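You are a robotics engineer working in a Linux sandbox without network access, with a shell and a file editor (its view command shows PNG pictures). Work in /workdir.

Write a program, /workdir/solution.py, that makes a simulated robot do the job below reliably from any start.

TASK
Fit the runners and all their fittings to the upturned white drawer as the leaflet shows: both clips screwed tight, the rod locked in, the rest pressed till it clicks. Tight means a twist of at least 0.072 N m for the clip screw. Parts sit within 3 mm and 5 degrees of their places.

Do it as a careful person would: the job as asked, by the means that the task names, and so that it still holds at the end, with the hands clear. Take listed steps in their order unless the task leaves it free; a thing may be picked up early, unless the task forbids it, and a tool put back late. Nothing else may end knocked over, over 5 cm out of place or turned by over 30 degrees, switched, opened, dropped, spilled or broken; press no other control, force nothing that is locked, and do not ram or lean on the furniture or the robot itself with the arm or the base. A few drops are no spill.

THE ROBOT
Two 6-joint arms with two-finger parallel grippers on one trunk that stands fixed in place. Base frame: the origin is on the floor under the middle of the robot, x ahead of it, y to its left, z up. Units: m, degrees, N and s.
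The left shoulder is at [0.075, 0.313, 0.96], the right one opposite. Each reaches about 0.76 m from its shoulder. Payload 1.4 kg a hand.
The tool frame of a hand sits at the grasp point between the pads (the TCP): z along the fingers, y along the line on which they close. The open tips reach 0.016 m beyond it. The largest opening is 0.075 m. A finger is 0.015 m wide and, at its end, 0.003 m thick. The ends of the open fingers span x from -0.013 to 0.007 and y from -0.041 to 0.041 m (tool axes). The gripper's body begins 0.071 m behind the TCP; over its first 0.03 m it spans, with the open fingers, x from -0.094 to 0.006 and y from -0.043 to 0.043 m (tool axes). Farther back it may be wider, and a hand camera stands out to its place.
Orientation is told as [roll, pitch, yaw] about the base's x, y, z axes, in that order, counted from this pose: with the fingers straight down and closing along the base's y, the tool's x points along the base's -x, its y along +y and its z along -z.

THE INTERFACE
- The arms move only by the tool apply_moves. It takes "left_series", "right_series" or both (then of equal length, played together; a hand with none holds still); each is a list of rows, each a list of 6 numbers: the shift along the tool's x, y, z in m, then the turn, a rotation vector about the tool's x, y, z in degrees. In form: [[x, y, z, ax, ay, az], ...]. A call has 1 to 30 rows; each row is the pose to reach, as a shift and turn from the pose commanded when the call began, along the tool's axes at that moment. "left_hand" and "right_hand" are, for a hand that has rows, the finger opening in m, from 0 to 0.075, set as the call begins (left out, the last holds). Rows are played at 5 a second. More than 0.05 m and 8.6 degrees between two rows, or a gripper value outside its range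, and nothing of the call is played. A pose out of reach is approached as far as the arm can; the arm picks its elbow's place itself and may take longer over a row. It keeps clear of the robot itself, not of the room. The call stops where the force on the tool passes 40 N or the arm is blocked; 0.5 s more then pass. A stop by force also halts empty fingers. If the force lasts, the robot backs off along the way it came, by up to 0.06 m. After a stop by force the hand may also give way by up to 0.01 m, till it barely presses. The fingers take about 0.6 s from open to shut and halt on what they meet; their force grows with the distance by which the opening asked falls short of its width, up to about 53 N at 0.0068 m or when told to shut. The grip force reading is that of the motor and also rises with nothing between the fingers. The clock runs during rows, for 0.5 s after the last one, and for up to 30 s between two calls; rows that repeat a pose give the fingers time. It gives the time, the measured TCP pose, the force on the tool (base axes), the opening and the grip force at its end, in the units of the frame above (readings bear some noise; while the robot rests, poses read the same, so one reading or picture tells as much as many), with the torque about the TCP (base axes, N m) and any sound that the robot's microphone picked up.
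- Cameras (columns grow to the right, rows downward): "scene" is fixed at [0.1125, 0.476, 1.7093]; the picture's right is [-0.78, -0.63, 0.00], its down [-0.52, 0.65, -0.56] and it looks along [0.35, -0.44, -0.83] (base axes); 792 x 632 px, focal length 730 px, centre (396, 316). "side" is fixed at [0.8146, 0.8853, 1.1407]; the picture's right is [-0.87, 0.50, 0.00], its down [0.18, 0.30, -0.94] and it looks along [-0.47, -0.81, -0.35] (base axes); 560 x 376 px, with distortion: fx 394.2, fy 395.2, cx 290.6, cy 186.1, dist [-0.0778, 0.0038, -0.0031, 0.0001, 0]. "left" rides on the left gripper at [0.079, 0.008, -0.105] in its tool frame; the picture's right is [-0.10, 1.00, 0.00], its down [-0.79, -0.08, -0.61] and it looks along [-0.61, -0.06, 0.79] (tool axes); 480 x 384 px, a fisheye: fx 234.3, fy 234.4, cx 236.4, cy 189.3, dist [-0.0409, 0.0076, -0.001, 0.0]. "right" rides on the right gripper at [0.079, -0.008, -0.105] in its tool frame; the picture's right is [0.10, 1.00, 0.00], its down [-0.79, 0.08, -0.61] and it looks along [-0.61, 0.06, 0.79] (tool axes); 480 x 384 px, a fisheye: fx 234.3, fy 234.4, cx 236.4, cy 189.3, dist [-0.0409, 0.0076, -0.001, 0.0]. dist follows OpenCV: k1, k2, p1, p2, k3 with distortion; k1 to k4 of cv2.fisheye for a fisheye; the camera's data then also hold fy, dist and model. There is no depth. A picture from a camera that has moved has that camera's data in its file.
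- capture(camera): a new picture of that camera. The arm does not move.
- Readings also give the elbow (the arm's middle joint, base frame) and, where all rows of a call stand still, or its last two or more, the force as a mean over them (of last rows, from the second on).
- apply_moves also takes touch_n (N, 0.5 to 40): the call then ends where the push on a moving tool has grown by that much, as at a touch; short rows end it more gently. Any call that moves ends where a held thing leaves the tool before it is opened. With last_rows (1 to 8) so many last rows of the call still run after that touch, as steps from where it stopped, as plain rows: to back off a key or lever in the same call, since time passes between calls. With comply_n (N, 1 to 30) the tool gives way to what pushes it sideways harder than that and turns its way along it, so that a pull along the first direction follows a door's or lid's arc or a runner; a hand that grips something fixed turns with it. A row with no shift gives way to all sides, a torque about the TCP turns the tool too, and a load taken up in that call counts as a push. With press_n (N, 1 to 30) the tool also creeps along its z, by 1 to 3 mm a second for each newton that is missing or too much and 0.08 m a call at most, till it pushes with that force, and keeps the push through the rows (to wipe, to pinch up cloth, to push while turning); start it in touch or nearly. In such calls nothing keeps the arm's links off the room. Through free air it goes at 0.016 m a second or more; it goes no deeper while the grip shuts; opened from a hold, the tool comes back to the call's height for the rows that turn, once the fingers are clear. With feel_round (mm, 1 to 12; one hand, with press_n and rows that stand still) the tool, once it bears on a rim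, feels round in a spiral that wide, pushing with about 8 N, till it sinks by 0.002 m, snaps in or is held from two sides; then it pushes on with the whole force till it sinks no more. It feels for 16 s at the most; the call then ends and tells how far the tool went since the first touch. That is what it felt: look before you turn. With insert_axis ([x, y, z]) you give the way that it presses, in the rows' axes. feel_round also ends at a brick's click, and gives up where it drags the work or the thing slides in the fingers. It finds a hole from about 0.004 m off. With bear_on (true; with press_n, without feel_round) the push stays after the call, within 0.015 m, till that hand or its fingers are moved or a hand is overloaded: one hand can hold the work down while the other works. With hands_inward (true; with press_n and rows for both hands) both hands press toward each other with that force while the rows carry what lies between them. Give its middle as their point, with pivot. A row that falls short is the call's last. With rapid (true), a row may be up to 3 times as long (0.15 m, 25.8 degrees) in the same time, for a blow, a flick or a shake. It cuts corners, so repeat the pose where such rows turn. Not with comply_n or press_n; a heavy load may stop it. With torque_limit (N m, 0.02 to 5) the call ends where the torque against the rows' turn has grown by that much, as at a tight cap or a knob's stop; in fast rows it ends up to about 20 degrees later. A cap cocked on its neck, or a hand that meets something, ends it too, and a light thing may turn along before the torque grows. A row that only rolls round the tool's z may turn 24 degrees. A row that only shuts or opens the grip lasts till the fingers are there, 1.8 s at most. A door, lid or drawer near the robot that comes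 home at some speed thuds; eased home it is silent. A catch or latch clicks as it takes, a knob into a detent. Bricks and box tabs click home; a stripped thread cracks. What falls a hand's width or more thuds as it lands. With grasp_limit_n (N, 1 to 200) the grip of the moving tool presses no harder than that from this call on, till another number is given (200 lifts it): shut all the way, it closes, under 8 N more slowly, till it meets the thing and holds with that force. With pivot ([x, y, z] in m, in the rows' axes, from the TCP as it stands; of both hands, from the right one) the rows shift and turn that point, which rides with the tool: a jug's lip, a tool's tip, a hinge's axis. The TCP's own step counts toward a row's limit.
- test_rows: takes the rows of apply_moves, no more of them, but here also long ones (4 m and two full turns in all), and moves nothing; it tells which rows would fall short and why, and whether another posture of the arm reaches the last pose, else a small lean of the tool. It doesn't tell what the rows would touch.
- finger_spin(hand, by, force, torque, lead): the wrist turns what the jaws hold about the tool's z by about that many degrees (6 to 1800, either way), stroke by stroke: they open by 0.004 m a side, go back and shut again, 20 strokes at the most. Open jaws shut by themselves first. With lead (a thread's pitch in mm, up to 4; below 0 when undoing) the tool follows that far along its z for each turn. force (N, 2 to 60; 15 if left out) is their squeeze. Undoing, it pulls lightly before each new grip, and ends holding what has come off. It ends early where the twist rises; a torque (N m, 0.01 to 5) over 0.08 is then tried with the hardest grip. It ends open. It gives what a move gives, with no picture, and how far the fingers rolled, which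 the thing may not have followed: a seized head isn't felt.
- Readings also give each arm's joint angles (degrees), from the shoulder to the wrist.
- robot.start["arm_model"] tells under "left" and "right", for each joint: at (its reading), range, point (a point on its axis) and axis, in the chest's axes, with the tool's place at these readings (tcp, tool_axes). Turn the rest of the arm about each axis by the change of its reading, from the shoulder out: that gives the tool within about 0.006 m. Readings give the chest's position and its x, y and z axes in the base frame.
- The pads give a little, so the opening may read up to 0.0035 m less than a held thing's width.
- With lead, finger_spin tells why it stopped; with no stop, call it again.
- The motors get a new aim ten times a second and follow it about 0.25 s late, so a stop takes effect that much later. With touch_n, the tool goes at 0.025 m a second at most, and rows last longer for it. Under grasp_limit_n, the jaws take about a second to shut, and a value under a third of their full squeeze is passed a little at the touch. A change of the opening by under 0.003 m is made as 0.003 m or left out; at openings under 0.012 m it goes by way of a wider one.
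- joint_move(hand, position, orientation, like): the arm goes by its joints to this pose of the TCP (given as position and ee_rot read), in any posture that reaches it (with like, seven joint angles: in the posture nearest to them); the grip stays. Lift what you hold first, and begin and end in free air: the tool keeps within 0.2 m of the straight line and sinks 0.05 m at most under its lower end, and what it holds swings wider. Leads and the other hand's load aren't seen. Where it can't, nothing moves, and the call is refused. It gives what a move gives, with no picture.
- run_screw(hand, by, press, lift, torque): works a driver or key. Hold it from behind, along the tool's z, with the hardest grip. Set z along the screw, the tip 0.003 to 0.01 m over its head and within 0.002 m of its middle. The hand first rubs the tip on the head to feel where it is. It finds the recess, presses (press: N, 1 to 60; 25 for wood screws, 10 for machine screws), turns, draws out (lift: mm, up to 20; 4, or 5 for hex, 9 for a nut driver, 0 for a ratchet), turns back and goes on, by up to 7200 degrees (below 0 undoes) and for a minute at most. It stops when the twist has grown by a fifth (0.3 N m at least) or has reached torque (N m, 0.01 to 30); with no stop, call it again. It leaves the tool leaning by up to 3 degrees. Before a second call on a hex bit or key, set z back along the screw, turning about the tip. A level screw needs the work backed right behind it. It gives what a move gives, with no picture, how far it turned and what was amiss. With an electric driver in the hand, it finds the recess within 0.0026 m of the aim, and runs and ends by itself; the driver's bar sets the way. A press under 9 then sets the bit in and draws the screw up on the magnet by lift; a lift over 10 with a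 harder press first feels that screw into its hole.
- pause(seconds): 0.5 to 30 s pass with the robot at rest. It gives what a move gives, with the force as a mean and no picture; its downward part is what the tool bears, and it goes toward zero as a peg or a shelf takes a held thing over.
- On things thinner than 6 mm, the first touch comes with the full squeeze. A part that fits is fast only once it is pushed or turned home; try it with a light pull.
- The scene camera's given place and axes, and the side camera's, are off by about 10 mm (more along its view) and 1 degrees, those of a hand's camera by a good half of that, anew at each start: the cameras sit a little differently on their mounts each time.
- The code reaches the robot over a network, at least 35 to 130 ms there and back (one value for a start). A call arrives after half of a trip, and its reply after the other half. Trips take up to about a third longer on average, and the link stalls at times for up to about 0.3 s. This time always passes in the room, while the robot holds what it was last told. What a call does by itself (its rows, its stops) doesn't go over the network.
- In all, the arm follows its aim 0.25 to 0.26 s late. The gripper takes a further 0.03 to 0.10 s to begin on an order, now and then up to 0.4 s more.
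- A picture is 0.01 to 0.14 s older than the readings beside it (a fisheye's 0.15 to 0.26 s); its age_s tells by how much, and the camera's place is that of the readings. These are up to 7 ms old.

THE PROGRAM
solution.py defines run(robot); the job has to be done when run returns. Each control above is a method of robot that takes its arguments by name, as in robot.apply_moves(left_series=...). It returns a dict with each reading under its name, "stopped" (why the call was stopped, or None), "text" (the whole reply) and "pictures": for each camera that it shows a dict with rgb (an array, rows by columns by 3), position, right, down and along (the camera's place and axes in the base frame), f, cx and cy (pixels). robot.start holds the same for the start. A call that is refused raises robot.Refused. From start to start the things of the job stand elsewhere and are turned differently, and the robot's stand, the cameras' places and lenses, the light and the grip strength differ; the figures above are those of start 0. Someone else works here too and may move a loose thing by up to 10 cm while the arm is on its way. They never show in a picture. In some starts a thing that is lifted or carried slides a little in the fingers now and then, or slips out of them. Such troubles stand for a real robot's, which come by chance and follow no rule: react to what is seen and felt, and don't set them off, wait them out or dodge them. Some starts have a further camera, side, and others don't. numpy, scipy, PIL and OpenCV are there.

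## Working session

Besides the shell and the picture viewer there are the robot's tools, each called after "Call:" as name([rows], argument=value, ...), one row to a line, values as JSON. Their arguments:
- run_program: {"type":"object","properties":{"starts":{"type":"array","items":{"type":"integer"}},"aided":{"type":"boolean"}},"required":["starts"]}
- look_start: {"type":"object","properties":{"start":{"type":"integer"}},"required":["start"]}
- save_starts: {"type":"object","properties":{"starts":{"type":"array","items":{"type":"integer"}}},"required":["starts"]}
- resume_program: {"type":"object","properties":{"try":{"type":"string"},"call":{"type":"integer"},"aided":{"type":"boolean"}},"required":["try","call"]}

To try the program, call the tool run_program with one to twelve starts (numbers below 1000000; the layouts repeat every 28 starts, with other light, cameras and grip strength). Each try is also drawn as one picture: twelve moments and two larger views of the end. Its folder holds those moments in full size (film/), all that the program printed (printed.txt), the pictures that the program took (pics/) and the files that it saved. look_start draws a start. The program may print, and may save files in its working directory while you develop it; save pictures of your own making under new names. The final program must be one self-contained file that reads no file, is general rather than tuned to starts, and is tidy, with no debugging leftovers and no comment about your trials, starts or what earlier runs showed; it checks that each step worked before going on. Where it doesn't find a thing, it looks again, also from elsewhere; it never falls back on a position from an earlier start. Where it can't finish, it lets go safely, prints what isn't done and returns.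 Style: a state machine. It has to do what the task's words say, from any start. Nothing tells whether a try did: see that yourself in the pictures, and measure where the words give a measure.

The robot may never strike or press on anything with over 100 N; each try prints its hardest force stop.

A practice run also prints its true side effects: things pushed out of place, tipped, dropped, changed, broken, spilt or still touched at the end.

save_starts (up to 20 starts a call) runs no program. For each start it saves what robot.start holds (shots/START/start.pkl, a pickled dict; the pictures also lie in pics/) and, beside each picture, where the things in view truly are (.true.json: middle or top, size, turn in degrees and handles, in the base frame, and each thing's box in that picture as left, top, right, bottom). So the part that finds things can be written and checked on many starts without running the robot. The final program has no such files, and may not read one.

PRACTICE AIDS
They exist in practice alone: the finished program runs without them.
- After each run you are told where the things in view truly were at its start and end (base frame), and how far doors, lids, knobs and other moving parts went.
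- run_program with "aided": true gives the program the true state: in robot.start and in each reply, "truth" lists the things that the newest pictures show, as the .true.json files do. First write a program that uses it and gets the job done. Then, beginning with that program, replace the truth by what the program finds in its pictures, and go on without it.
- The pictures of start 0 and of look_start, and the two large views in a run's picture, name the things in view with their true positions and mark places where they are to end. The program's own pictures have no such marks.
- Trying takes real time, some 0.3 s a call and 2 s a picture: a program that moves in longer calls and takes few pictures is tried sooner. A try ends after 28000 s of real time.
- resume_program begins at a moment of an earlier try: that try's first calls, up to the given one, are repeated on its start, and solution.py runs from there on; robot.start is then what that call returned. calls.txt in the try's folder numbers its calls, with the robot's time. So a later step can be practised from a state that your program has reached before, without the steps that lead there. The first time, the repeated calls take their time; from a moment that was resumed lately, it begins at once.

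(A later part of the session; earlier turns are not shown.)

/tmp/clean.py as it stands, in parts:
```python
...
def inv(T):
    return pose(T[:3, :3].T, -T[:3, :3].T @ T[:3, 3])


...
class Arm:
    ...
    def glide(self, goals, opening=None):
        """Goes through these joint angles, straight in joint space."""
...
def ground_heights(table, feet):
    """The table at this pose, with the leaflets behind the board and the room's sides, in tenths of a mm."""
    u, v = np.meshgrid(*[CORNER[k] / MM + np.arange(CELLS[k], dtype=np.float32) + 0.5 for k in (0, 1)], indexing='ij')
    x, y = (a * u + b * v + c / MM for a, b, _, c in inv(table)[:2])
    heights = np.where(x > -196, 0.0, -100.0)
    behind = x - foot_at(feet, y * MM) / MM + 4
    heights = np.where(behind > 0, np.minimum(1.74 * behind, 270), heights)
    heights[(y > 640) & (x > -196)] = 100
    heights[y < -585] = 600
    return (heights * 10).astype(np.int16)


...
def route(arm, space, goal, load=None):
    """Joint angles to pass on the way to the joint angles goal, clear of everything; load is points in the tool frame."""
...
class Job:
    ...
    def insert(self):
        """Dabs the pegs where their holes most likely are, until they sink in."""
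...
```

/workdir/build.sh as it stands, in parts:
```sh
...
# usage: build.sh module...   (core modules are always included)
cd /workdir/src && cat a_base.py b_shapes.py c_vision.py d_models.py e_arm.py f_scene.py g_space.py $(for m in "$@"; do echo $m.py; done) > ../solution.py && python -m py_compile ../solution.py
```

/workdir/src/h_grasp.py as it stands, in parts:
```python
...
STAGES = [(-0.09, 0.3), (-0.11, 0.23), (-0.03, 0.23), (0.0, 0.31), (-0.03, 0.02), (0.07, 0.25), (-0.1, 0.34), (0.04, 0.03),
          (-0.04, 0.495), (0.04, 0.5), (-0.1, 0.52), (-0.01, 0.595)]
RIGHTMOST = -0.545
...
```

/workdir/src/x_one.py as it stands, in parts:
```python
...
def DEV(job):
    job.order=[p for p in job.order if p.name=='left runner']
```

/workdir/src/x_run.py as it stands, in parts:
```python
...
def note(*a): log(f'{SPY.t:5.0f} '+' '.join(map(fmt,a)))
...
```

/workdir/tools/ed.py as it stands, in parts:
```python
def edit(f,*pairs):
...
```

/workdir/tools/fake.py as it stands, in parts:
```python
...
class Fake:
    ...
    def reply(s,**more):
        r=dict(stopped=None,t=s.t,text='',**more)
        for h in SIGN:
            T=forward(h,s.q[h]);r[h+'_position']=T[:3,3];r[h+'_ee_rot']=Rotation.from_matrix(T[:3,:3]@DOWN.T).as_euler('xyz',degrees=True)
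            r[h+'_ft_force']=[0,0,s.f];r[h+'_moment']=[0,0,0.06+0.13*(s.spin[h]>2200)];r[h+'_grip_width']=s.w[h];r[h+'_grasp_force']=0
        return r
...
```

View /workdir/v/a.png

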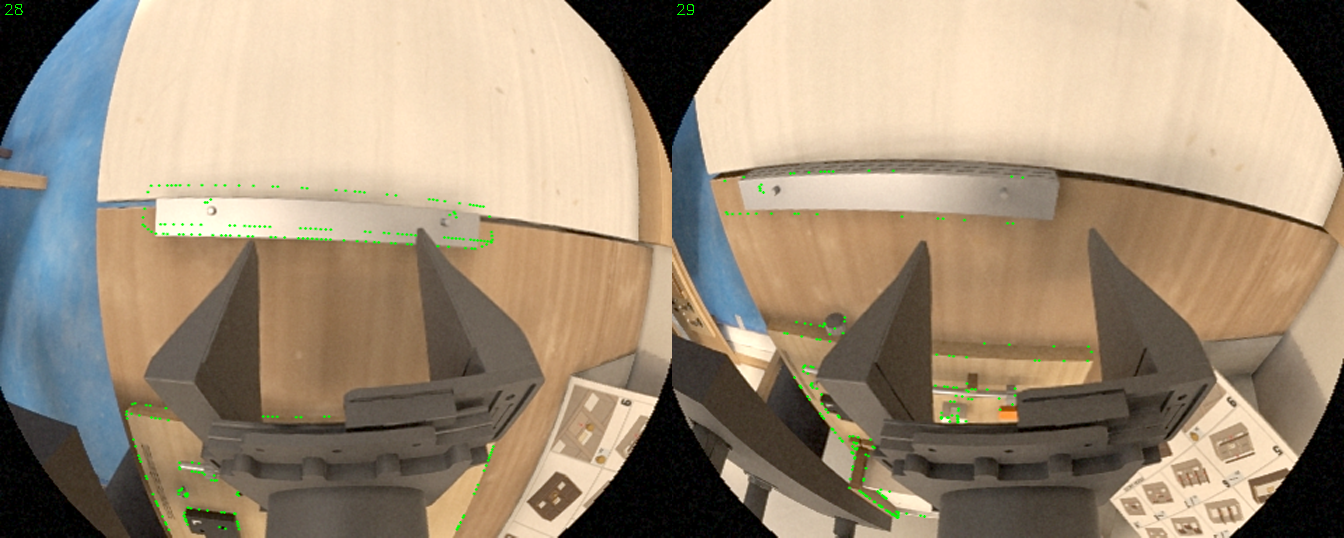

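```bash
cd /workdir; export OMP_NUM_THREADS=1; cat > /tmp/e3.py <<'E'
import sys;sys.path.insert(0,'tools');from ed import edit
edit('h_grasp.py',("(-0.01, 0.595)]","(-0.01, 0.568)]"))
edit('g_space.py',("""    heights[(y > 640) & (x > -196)] = 100
""","""    heights[(y > 606) & (heights == 0)] = 3
    heights[(y > 640) & (x > -196)] = 100
"""))
E
python /tmp/e3.py; python /tmp/t1.py 2>&1 | cut -c1-300 | head -6; for b in 0.353 0.503; do python tools/t_chain.py runner left $b -0.015 2 | grep  "^4"; done; python tools/final.py /tmp/clean.py; cat > /tmp/lint.py <<'E'
import ast,sys,builtins,symtable
src=open(sys.argv[1]).read();tree=ast.parse(src)
top=symtable.symtable(src,'s','exec');G={s.get_name() for s in top.get_symbols() if s.is_assigned() or s.is_imported()}
def walk(t):
    for s in t.get_symbols():
        if s.is_global() and s.is_referenced() and s.get_name() not in G and not hasattr(builtins,s.get_name()): print('UNDEFINED',t.get_name(),s.get_name())
    for c in t.get_children(): walk(c)
walk(top)
loads={n.id for n in ast.walk(tree) if isinstance(n,ast.Name) and isinstance(n.ctx,ast.Load)}
attrs={n.attr for n in ast.walk(tree) if isinstance(n,ast.Attribute) and isinstance(n.ctx,ast.Load)}
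print('unused globals',[g for g in G if g not in loads])
for c in ast.walk(tree):
    if isinstance(c,ast.ClassDef):
        for f in c.body:
            if isinstance(f,ast.FunctionDef) and f.name not in attrs and not f.name.startswith('__'): print('unused method',c.name,f.name)
    if isinstance(c,ast.FunctionDef):
        st={n.id for n in ast.walk(c) if isinstance(n,ast.Name) and isinstance(n.ctx,ast.Store)}|{a.arg for a in c.args.args}
        ld={n.id for n in ast.walk(c) if isinstance(n,ast.Name) and isinstance(n.ctx,ast.Load)}
        if st-ld-{'_','self'}: print('unused local',c.name,c.lineno,st-ld-{'_','self'})
print('attrs stored only',{n.attr for n in ast.walk(tree) if isinstance(n,ast.Attribute) and isinstance(n.ctx,ast.Store)}-attrs)
E
python /tmp/lint.py /tmp/clean.py; awk 'length>140' /tmp/clean.py; grep -n "#" /tmp/clean.py | cut -c1-170; sed -n 1,30p /tmp/clean.py; cat tools/final.py
```

```text
59.05560492155569 [(1, [-30.0, 230.0, 18.0], 0), (1, [-40.0, 495.0, 0.0], 0), (1, [-40.0, 495.0, 0.0], 180), (1, [40.0, 500.0, 0.0], 0), (1, [40.0, 500.0, 0.0], 180), (1, [-10.0, 568.0, 0.0], 0), (1, [-10.0, 568.0, 0.0], 180)]
4 20f+0.0 [ -6.6582 567.7662  19.2358] [-0.342   0.     -0.9397]
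0 0.007 [20. 20. 20. 18. 17. 16. 15. 13. 12.] [4 4 4 4 4 4 4 4 4]
0 0.012 [20. 20. 20. 18. 17. 16. 15. 13. 12.] [4 4 4 4 4 4 4 4 4]
-0.002 0.007 [20. 20. 20. 19. 17. 16. 15. 13. 12.] [4 4 4 4 4 4 4 4 4]
-0.002 0.012 [20. 20. 20. 19. 17. 16. 15. 13. 12.] [4 4 4 4 4 4 4 4 4]
4 51>4(1f-0.0) 46>1(75c-1.0) 19>0(60c-0.9) 8>3(50c-0.8) 1>SEAT(7f+0.0) [3s]
4 46>1(74c-1.0) 19>0(60c-0.9) 8>3(49f-0.8) 1>SEAT(11f-0.0) [2s]
4 45>1(73c-1.0) 17>0(68c-0.9) 8>3(49f-0.8) 1>SEAT(20c-0.0) [2s]
4 44>1(72c-0.9) 17>0(67c-0.9) 8>3(49f-0.8) 1>SEAT(20c-0.0) [2s]
unused globals []
unused local clip_solids 640 {'side'}
unused local screw_solids 646 {'side'}
unused local wheel_solids 650 {'side'}
unused local lever_solids 654 {'side'}
unused local runner_solids 659 {'side'}
unused local damper_solids 667 {'side'}
unused local buffer_solids 672 {'side'}
unused local rod_solids 682 {'side'}
unused local lock_solids 686 {'side'}
unused local go 2381 {'fault'}
attrs stored only {'squeeze', 'sets', 'force', 'ids'}
14:# ---------------------------------------------------------------- rigid motions
81:# ---------------------------------------------------------------- arm kinematics
227:# ---------------------------------------------------------------- shapes: unions of convex solids, in mm
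371:# ---------------------------------------------------------------- pictures and edge fitting
628:# ---------------------------------------------------------------- the job's things, in mm
629:# The board frame has its origin on the table under the middle of the board, with x away from the robot.
630:# A part's frame has its origin on the face that bears when the part is home, with z up and x as the board's.
749:# ---------------------------------------------------------------- the gripper, in mm and in its tool frame
785:# ---------------------------------------------------------------- one arm
1101:# ---------------------------------------------------------------- what is known of the scene
1305:# ---------------------------------------------------------------- free space
1520:# ---------------------------------------------------------------- finding parts
1786:# ---------------------------------------------------------------- ways to hold a part
2211:# ---------------------------------------------------------------- bringing a part into reach
2306:# ---------------------------------------------------------------- the job
2368:    # ------------------------------------------------------------ moving and looking
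2476:    # ------------------------------------------------------------ finding the parts
2602:    # ------------------------------------------------------------ taking and carrying
2761:    # ------------------------------------------------------------ bringing a part into reach
2902:    # ------------------------------------------------------------ fitting
3142:    # ------------------------------------------------------------ ending
import math
import re

import cv2
import numpy as np
from scipy.spatial import ConvexHull
from scipy.spatial.transform import Rotation

MM = 1e-3
EX, EY, EZ = np.eye(3)
DOWN = np.diag([-1.0, 1.0, -1.0])


# ---------------------------------------------------------------- rigid motions

def vec(*values):
    return np.array(values, float)


def unit(v):
    return v / max(np.linalg.norm(v), 1e-12)


def norm(v):
    return float(np.linalg.norm(v))


def exp3(w):
    return cv2.Rodrigues(np.asarray(w, float))[0]

"""Builds the clean solution: the sources without their note lines."""
import re,sys
src=''.join(open(f'/workdir/src/{n}.py').read() for n in 'a_base b_shapes c_vision d_models e_arm f_scene g_space i_find h_grasp j_job'.split())
lines=[l for l in src.split('\n') if not re.match(r'\s*note(_\w+)?\(',l) and not l.endswith('#DEV')]
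open(sys.argv[1] if len(sys.argv)>1 else '/workdir/solution.py','w').write('\n'.join(lines))
```

```bash
cd /workdir; grep -n "\.squeeze\|\.sets\b\|\.force\b\|\.ids\b" src/[a-j]_*.py | grep -v "note(" ; sed -n '/^def route/,/^def /p' src/g_space.py; grep -n "route(" src/*.py tools/*.py | head
```

```text
src/c_vision.py:118:        self.view, self.P, self.tangent, self.ids = view, P[keep], tangent[keep], ids[keep]
src/c_vision.py:217:        self.M, self.sets, self.covariance = M, sets, np.linalg.inv(H)
src/e_arm.py:131:        self.width, self.squeeze = reply[self.hand + '_grip_width'], reply[self.hand + '_grasp_force']
src/e_arm.py:132:        self.force = np.array(reply.get(self.hand + '_mean force', reply[self.hand + '_ft_force']))
def route(arm, space, goal, load=None):
    """Joint angles to pass on the way to the joint angles goal, clear of everything; load is points in the tool frame."""
    hand, start, opening = arm.hand, arm.q, max(arm.opening, arm.width)

    def raised(q, height, back):
        T = forward(hand, q)
        inward = unit((shoulder(hand) - T[:3, 3]) * vec(1, 1, 0))
        return np.clip(solve(hand, shifted(T, height * EZ + back * inward)), FLOOR + 0.06, HIGH - 0.06)

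    def kept(stops):
        path = np.vstack([np.linspace(a, b, 2 + int(np.abs(b - a).max() / 0.03)) for a, b in zip(stops, stops[1:])])
        R, p = arm.calibration.true_many(path)
        levels = space.clearance(hand, R, p, path, opening, TRAVEL + 1, 0.001)
        if load is not None:
            levels = np.minimum(levels, space.levels(load @ R.transpose(0, 2, 1) + p[:, None], 0, TRAVEL + 1))
        ends = [np.linalg.norm(p - p[k], axis=1) + 0.15 * np.abs(path - path[k]).max(1) for k in (0, -1)]
        wanted = np.minimum(np.minimum(levels[0] + ends[0] // 0.02, levels[-1] + ends[1] // 0.02), TRAVEL + 1)
        room = room_of(hand, path, opening)
        cramped = 3 * np.maximum(min(room[0], room[-1], 2.0) - 0.5 - room, 0).sum()
        overboard = 0 if load is None else np.maximum(min(p[0, 0], p[-1, 0], -0.15) - 0.012 - p[:, 0], 0).sum() / 0.05
        floor = np.minimum(np.minimum(p[0, 2] + 0.3 * ends[0], p[-1, 2] + 0.3 * ends[1]) - 0.008, 0.065)
        skimming = np.maximum(floor - p[:, 2], 0).sum() / 0.03
        return float(np.sum(np.maximum(wanted - levels, 0) ** 2 * (1 + 3 * (levels < 2))) + cramped + overboard + skimming)

    plans = [[start, goal]]
    low = [forward(hand, q)[2, 3] - TABLE_HEIGHT for q in (start, goal)]
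    for top in (0.06, 0.1, 0.14, 0.18, 0.22, 0.27):
        for back in (0.0, 0.05, -0.06, -0.12):
            lifts = [[raised(q, h, back * (h > 0.03)) for h in sorted({min(top - z, 0.03), top - z}) if h > 0]
                     for q, z in zip((start, goal), low)]
            plans.append([start] + lifts[0] + lifts[1][::-1] + [goal])
    for top in (0.2, 0.27):
        lifts = [raised(q, max(top - z, 0), 0) for q, z in zip((start, goal), low)]
        plans.append([start, lifts[0], arm.rest, lifts[1], goal])
    backed = [[solve(hand, forward(hand, q) @ pose(None, -0.07 * EZ))] if room_of(hand, raised(q, 0.04, 0)[None], opening)[0] < 1 else []
              for q in (start, goal)]
    if any(backed):
        plans += [[start] + backed[0] + plan[1 + 2 * len(backed[0]):-1 - 2 * len(backed[1])] + backed[1] + [goal] for plan in plans]
    faults = []
    for plan in plans:
        faults.append(kept(plan))
        if faults[-1] == 0:
            break
    return plans[int(np.argmin(faults))][1:], min(faults)


def attitudes(leans, step):
src/g_space.py:130:def route(arm, space, goal, load=None):
src/j_job.py:88:        stops, fault = route(arm, space, goal, points)
src/x_survey.py:10:        stops,fault=route(a,space,q);log('route',len(stops),fault);a.glide(stops)
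tools/t_stuck.py:19:stops,f=route(A,sp,goal,None);print(f)
tools/t_trunk.py:13:    stops,f=route(A,sp,goal);print(f)
tools/t_trunk2.py:16:goal=viewpoint(A,sp,part.body().centre(),0.2);stops,f=route(A,sp,goal)
```

```bash
cd /workdir; export OMP_NUM_THREADS=1; sed -n 105,122p src/c_vision.py; sed -n 205,220p src/c_vision.py; grep -n "\bids\b" src/c_vision.py src/i_find.py src/f_scene.py; grep -n "sets" src/x_*.py tools/dev.py| head -5; sed -n 122,146p src/e_arm.py
```

```text
        P, tangent, ids, px, dist = P[keep], tangent[keep], ids[keep], px[keep], dist[keep]
        normal = np.c_[-along[keep, 1], along[keep, 0]] / length[keep, None]
        offsets = vec(-0.35, 0.35, -2.2, 2.2)
        rays = view.rays((px[None] + offsets[:, None, None] * normal[None]).reshape(-1, 2))
        met = cast(eye, rays, list(moving) + list(fixed))
        depth, which, part, paint = (m.reshape(4, -1) for m in met[:4])
        facing = met[4].reshape(4, -1, 3)
        slack = 0.0003 + 2.0 * dist / view.focal[0]
        mine = (which[:2] == ids[:, 0]) & (part[:2] == ids[:, 1]) & (np.abs(depth[:2] - dist) < slack)
        seen = mine.any(0) & (depth[:2] > dist - slack).all(0)
        dull = (paint == PAINT['hand']) | (paint == PAINT['black'])
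        alike = lambda i, j: (paint[i] == paint[j]) & ((facing[i] * facing[j]).sum(1) > 0.8) | dull[i] & dull[j]
        keep = np.flatnonzero(seen & ~alike(2, 3) & ~(alike(0, 1) & (alike(0, 2) | alike(1, 3))))
        self.view, self.P, self.tangent, self.ids = view, P[keep], tangent[keep], ids[keep]
        self.paints = paint[2:, keep]
        self.colours = [shade(paint[i, keep], facing[i, keep]) * view.gain for i in (2, 3)]
        step = self.colours[1] - self.colours[0]
        size = np.linalg.norm(step, axis=1)
            found = [e.search(M @ inv(basis), reach) for e in sets]
            for width in (0.5 * reach, 0.3 * reach, 0.25 * reach):
                H, g = prior.copy(), -prior @ offset_of(M, centre)
                pivot, misses = apply(M, centre), []
                for e, (px, normal, merit) in zip(sets, found):
                    miss, J = e.linear(M @ inv(basis), px, normal, pivot)
                    w = merit * e.weight / (1 + (miss / max(width, 0.5)) ** 2) ** 2
                    w = w / (0.35 ** 2 * (2 + len(e) / 40))
                    H += J.T @ (J * w[:, None])
                    g += J.T @ (w * miss)
                    misses.append(miss)
                M = nudge(np.linalg.solve(H, g), pivot) @ M
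        self.M, self.sets, self.covariance = M, sets, np.linalg.inv(H)
        self.agree = [f[2] * np.exp(-0.5 * (miss / 0.7) ** 2) for f, miss in zip(found, misses)]
        self.count = sum(len(e) for e in sets)
        self.score = float(sum(a @ e.weight for a, e in zip(self.agree, sets)) / sum(e.weight.sum() for e in sets))
src/c_vision.py:87:        points, tangents, ids = [], [], []
src/c_vision.py:95:            ids.append(np.c_[np.full(len(keep), b), s.owner[keep], keep])
src/c_vision.py:96:        P, tangent, ids = np.vstack(points), np.vstack(tangents), np.vstack(ids)
src/c_vision.py:105:        P, tangent, ids, px, dist = P[keep], tangent[keep], ids[keep], px[keep], dist[keep]
src/c_vision.py:113:        mine = (which[:2] == ids[:, 0]) & (part[:2] == ids[:, 1]) & (np.abs(depth[:2] - dist) < slack)
src/c_vision.py:118:        self.view, self.P, self.tangent, self.ids = view, P[keep], tangent[keep], ids[keep]
tools/dev.py:11:def draw(view,sets,sc=2,agree=None,crop=None,gamma=0.7):
tools/dev.py:18:    for k,px in enumerate(sets):
        self.command = self.read

    def rest_at(self, y):
        self.rest = solve(self.hand, pose(turn(EY, -25) @ DOWN, (0.32, y, 1.04)))

    def take(self, reply):
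        self.reply, self.read = reply, read_pose(self.hand, reply)
        self.q = solve(self.hand, self.read)
        self.listen(reply)
        self.width, self.squeeze = reply[self.hand + '_grip_width'], reply[self.hand + '_grasp_force']
        self.force = np.array(reply.get(self.hand + '_mean force', reply[self.hand + '_ft_force']))

    def listen(self, reply):
        self.heard += re.findall('snap|click|pop|crack|thud', str(reply.get('heard', '')))

    def lag(self):
        return np.clip(self.q - solve(self.hand, self.command), -2 * PLAY, 2 * PLAY)

    def pose(self):
        return self.calibration.true(self.q, self.lag())

    def joints_for(self, T):
        return self.calibration.joints(T)

    def allowed(self, q, opening):
```

```bash
cd /workdir; export OMP_NUM_THREADS=1; cat > /tmp/e4.py <<'E'
import sys;sys.path.insert(0,'tools');from ed import edit
edit('c_vision.py',("self.view, self.P, self.tangent, self.ids = view, P[keep], tangent[keep], ids[keep]","self.view, self.P, self.tangent = view, P[keep], tangent[keep]"),
("self.M, self.sets, self.covariance = M, sets, np.linalg.inv(H)","self.M, self.covariance = M, np.linalg.inv(H)"))
edit('e_arm.py',("""        self.width, self.squeeze = reply[self.hand + '_grip_width'], reply[self.hand + '_grasp_force']
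        self.force = np.array(reply.get(self.hand + '_mean force', reply[self.hand + '_ft_force']))
""","""        self.width = reply[self.hand + '_grip_width']
        self.squeeze = reply[self.hand + '_grasp_force']  #DEV
        self.force = np.array(reply.get(self.hand + '_mean force', reply[self.hand + '_ft_force']))  #DEV
"""))
edit('g_space.py',("    return plans[int(np.argmin(faults))][1:], min(faults)","    note('go', len(plans[int(np.argmin(faults))]) - 1, min(faults))\n    return plans[int(np.argmin(faults))][1:]"))
edit('j_job.py',("""        stops, fault = route(arm, space, goal, points)
        note('go', len(stops), fault)
        if not arm.glide(stops, opening):""","""        if not arm.glide(route(arm, space, goal, points), opening):"""))
E
python /tmp/e4.py; cat src/x_run.py | cut -c1-220; grep -n "^def \|^[A-Za-z_.]* *=" src/x_dev.py | cut -c1-160; cat build.sh; python tools/final.py /tmp/clean.py; python /tmp/lint.py /tmp/clean.py | grep -v side; sed -n 1,40p tools/fake.py | cut -c1-200
```

```text
def fmt(a):
    if isinstance(a,(float,np.floating)): return f'{a:.4g}'
    if isinstance(a,np.ndarray): return '['+' '.join(f'{x:.1f}' for x in a.ravel())+']'
    if isinstance(a,(tuple,list)): return '('+' '.join(map(fmt,a))+')'
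    return str(a)
SPY=None
HOST=dict(clip='',screw='clip',wheel='clip',lever='clip',runner='',damper='runner',buffer='runner',bearing='runner',rod='bearing',lock='bearing')
def note(*a): log(f'{SPY.t:5.0f} '+' '.join(map(fmt,a)))
def truths():
    B=inv(BOARD);return [dict(t,centre=apply(B,t['centre'])) for t in SPY.truth]
def truth_of(job,part,near):
    if not SPY.truth or BOARD is None: return None
    L=[t for t in truths() if NAMES[part.kind.name] in t['name']]
    if not L: return None
    t=min(L,key=lambda t:norm(t['centre']-near))
    return t if norm(t['centre']-near)<0.12 else None
def told(job,part,near):
    t=truth_of(job,part,near)
    return '' if t is None else 'TRUE'+fmt((t['centre']*1e3,t['yaw'],t['tilt']))
def told_off(job,part,T):
    c=part.body(T).centre();t=truth_of(job,part,c)
    return f'tilt {between(T[:3,2],EZ):.0f}'+('' if t is None else f"/{t['tilt']} ERR"+fmt((c-t['centre'])*1e3))
def note_board(job,M):
    global BOARD
    if BOARD is not None:
        SPY.capture(camera='scene');A,B=[],[]
        for p in job.scene.parts:
            if p.state in('slot','home'):
                c=p.body().centre();guess=apply(BOARD0@inv(job.scene.table.T),c)
                L=[t['centre'] for t in SPY.truth if NAMES[p.kind.name] in t['name'] and norm(t['centre']-guess)<0.03]
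                if len(L)==1: A.append(c[:2]);B.append(L[0][:2])
        if len(A)>2:
            A,B=np.array(A),np.array(B);a,b=A-A.mean(0),B-B.mean(0);R=turn(EZ,math.degrees(math.atan2((a[:,0]*b[:,1]-a[:,1]*b[:,0]).sum(),(a*b).sum())))
            BOARD=pose(R,np.r_[B.mean(0)-R[:2,:2]@A.mean(0),.72])
    ends=lambda T:vec(*[apply(T,HANDLE_Y*s*EY)[0] for s in(1,-1)],T[1,3])*1e3
    note('moved',ends(inv(job.scene.table.T)),'' if BOARD is None else ('TRUE',ends(inv(BOARD0)@BOARD)),'corr',off(M,np.eye(4)))
VIEWS=open('views.pk','wb')
def note_view(job,view,expected):
    SPY.pics+=1
    d=keep(view,hand=job.arm.hand,n=SPY.pics,call=SPY.n,tool=view.tool,held=job.held,part=job.part and job.part.name,parts=[(p.state,p.T) for p in job.scene.parts],q=job.arm.q,mount=job.arm.mount,base=job.arm.calibration
    pickle.dump(d,VIEWS);VIEWS.flush();note(f'  view {SPY.pics} #{SPY.n}',round(view.score,2),off(view.tool,expected))
def att(T): return f"lean{between(T[:3,2],-EZ):.0f}{'c' if T[2,0]<-0.05 else 'f'} cz{T[2,1]:.1f}"
def note_part(job): note('==',job.part.name,job.part.state,job.part.tries,f'#{SPY.n}',job.part.body().centre()*1e3,f'tilt {between(job.part.T[:3,2],EZ):.0f}')
def note_take(job,t):
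    if t is None: return note('take NONE')
    G=inv(t.held);note(f'take {t.plan.arm.hand[0].upper()} {t.strain:.1f}/{t.cost:.1f} w{t.width*1e3:.0f} o{t.opening*1e3:.0f}',att(t.tool),'tip',apply(G,(0,0,TIP))*1e3,'c',G[:3,1],'ROUGH'*t.rough)
def note_leave(job,L): note('leave',L and (L[1],att(L[0]@inv(job.held)),L[0][:3,3]*1e3,f'tilt {between(L[0][:3,2],EZ):.0f}'))
def run(robot):
    global SPY,BOARD,BOARD0
    SPY=robot=Spy(robot);BOARD=BOARD0=true_board(robot) if robot.start.get('truth') else None
    job=Job(robot);DEV(job);state,troubles=job.park,0;skipped=[];late=False
    while troubles<25:
        if state is None: break
        if state==job.restore:
            p=next((p for p in job.order if p.state!='home'),None)
            if p is not None and p.tries>MOST_TRIES and robot.t<LIMIT:
                skipped.append(p);note('GIVE UP',p.name)
                job.order=[o for o in job.order if o is not p and not(HOST[o.kind.name]==p.kind.name and p.hand in(o.hand,'left' if o.kind.name=='rod' else ''))];state=job.choose
        if robot.t>LIMIT and job.held is None and state==job.choose and not late:
            note('TIME');late=True;skipped+=job.order;job.order=[];job.unsurveyed=[]
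        if robot.t>LIMIT+400: break
        try: state=state()
        except Exception as e:
            note('TROUBLE',state.__name__,repr(e)[:100],traceback.format_exc()[-700:] if not isinstance(e,Trouble) else [f.name for f in traceback.extract_tb(e.__traceback__)][1:-1]);state=job.recover;troubles+=1+4*(not 
    note('END',stamp(robot))
    print('left:',[p.name for p in skipped+job.order if p.state!='home'],'troubles',troubles,stamp(robot)[:40])
4:LOG=open('log.txt','w',buffering=1)
5:def log(*a): print(*a,file=LOG)
6:NAMES={'clip':'locking clip','screw':'clip screw','wheel':'height wheel','lever':'release lever','runner':'runner','damper':'soft close damper','buffer':'end 
7:def true_board(robot):
20:def told(robot,board,part,near):
25:def off(A,B): return np.r_[(A-B)[:3,3]*1e3,np.degrees(log3(A[:3,:3]@B[:3,:3].T))]
26:def stamp(robot): return f"sim {robot.t:.0f} calls {robot.n} real {time.time()-robot.t0:.0f} cpu {time.process_time():.0f} rss {resource.getrusage(0).ru_maxr
27:def keep(view,**more):
29:START=int(os.getcwd().split('start')[1]) if 'start' in os.getcwd() else 0
#!/bin/sh
# usage: build.sh module...   (core modules are always included)
cd /workdir/src && cat a_base.py b_shapes.py c_vision.py d_models.py e_arm.py f_scene.py g_space.py $(for m in "$@"; do echo $m.py; done) > ../solution.py && python -m py_compile ../solution.py
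unused globals []
attrs stored only set()
"""Dry run of solution.py on a crude kinematic stand-in.  usage: fake.py start"""
import sys,os,pickle,json,time
START=int(sys.argv[1]);d=f'/workdir/fake/f_start{START}';os.makedirs(d,exist_ok=True);os.chdir(d)
exec(compile(open('/workdir/solution.py').read(),'solution.py','exec'))
class Fake:
    class Refused(Exception): pass
    def __init__(s):
        rng=s.rng=np.random.default_rng(START);c,L=pickle.load(open('/workdir/v/loose.pkl','rb'))[START%28]
        s.board=pose(None,c);s.scene=sc=Scene();s.t=0;s.spin={h:0 for h in SIGN}
        L=list(L)
        for k in('bearing','lock'):
            if rng.random()<0.45: L.append((k,vec(190,-rng.uniform(80,400),0) if rng.random()<0.5 else vec(rng.uniform(-150,150),-445,0),dict(tilt=90 if k=='bearing' else 0)))
        for k,q,t in L:
            p=sc.part(k,'left' if q[1]>0 else 'right');p.state='lost';sp=Space(sc)
            rests=[r for r in p.rests if r[1]>8];down=min(rests,key=lambda r:abs(between(r[0],-EZ)-t['tilt'])+rng.uniform(0,3))[0]
            R=turn(EZ,rng.uniform(0,360) if k!='runner' else 90)@facing(down);T=pose(R,q*MM*vec(1,1,0)-R@p.shape.centre*vec(1,1,0)-EZ*(R[2]@p.hull.T).min())
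            out=EX*np.sign(q[0]) if abs(q[1])<432 else EY*np.sign(q[1])
            for i in range(40):
                P=apply(T,p.shape.points)
                if (P[:,2]-sp.height(P,0)).min()>-0.001: break
                T=shifted(T,out*MM)
            p.T,p.state=T,'loose'
        s.cal={h:Calibration(h,s.board) for h in SIGN};s.G={h:Gripper(h) for h in SIGN}
        for c in s.cal.values(): c.x[6:12]=rng.normal(size=6)*np.radians([.3,.5,.5,2,1,1])
        s.cmd={h:pose(DOWN,(0.25,0.46*SIGN[h],0.993)) for h in SIGN};s.q={h:solve(h,s.cmd[h]) for h in SIGN};s.w={h:0.075 for h in SIGN};s.held={h:None for h in SIGN};s.f=0
        s.start=s.reply();s.start['pictures']={h:s.picture(h) for h in SIGN};s.start['pictures']['scene']=s.picture('scene');s.start['truth']=s.truth()
    def truth(s):
        return [dict(name=(p.hand+' ')*(p.kind.name=='runner')+NAMES[p.kind.name],centre=p.body().centre()*vec(1,1,1)+s.board[:3,3]+0*EZ,yaw=0,tilt=round(between(p.T[:3,2],EZ))) for p in s.scene.parts
    def tool(s,h): return s.cal[h].true(s.q[h])
    def reply(s,**more):
        r=dict(stopped=None,t=s.t,text='',**more)
        for h in SIGN:
            T=forward(h,s.q[h]);r[h+'_position']=T[:3,3];r[h+'_ee_rot']=Rotation.from_matrix(T[:3,:3]@DOWN.T).as_euler('xyz',degrees=True)
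            r[h+'_ft_force']=[0,0,s.f];r[h+'_moment']=[0,0,0.06+0.13*(s.spin[h]>2200)];r[h+'_grip_width']=s.w[h];r[h+'_grasp_force']=0
        return r
    def picture(s,h):
        if h=='scene':
            P=dict(f=730,cx=396,cy=316,rgb=np.zeros((632,792,3)));ax=np.array([[-.78,-.63,0],[-.52,.65,-.56],[.35,-.44,-.83]]).T;told_T=pose(Rotation.from_matrix(ax).as_matrix(),(.1125,.476,1.7093));T
        else:
            P=dict(f=234.3,fy=234.4,cx=236.4,cy=189.3,dist=[-.0409,.0076,-.001,0],model='fisheye',rgb=np.zeros((384,480,3)));told_T=forward(h,s.q[h])@s.G[h].camera;T=s.tool(h)@s.G[h].camera
```

```bash
cd /workdir; export OMP_NUM_THREADS=1; python tools/final.py; python -m py_compile solution.py; python /tmp/lint.py solution.py | grep -v side; cp -r src bak/src_043; cp solution.py bak/clean_043.py; grep -c "" solution.py; grep -n "open(\|DEV\|note" solution.py; tail -22 solution.py
```

```text
unused globals []
attrs stored only set()
3178
            part.failed.append(self.grip.tool)
        if arm.width > 0.003:
            arm.hold(2, min(arm.width + 0.008, WIDEST))
        self.rise(0.03)
        return self.after or self.choose

    def finish(self):
        """Takes the hand away."""
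        self.go(self.arm.rest, WIDEST)


def run(robot):
    job = Job(robot)
    state = job.park
    while state is not None and job.troubles < MOST_TROUBLES + 10:
        try:
            state = state()
        except Exception as error:
            print(f'{state.__name__} was broken off: {error!r}')
            state, job.troubles = job.recover, job.troubles + 1
    left = [part.name for part in job.order if part.state != 'home']
    print('Not fitted: ' + ', '.join(left) if left else 'All parts are fitted.')
```

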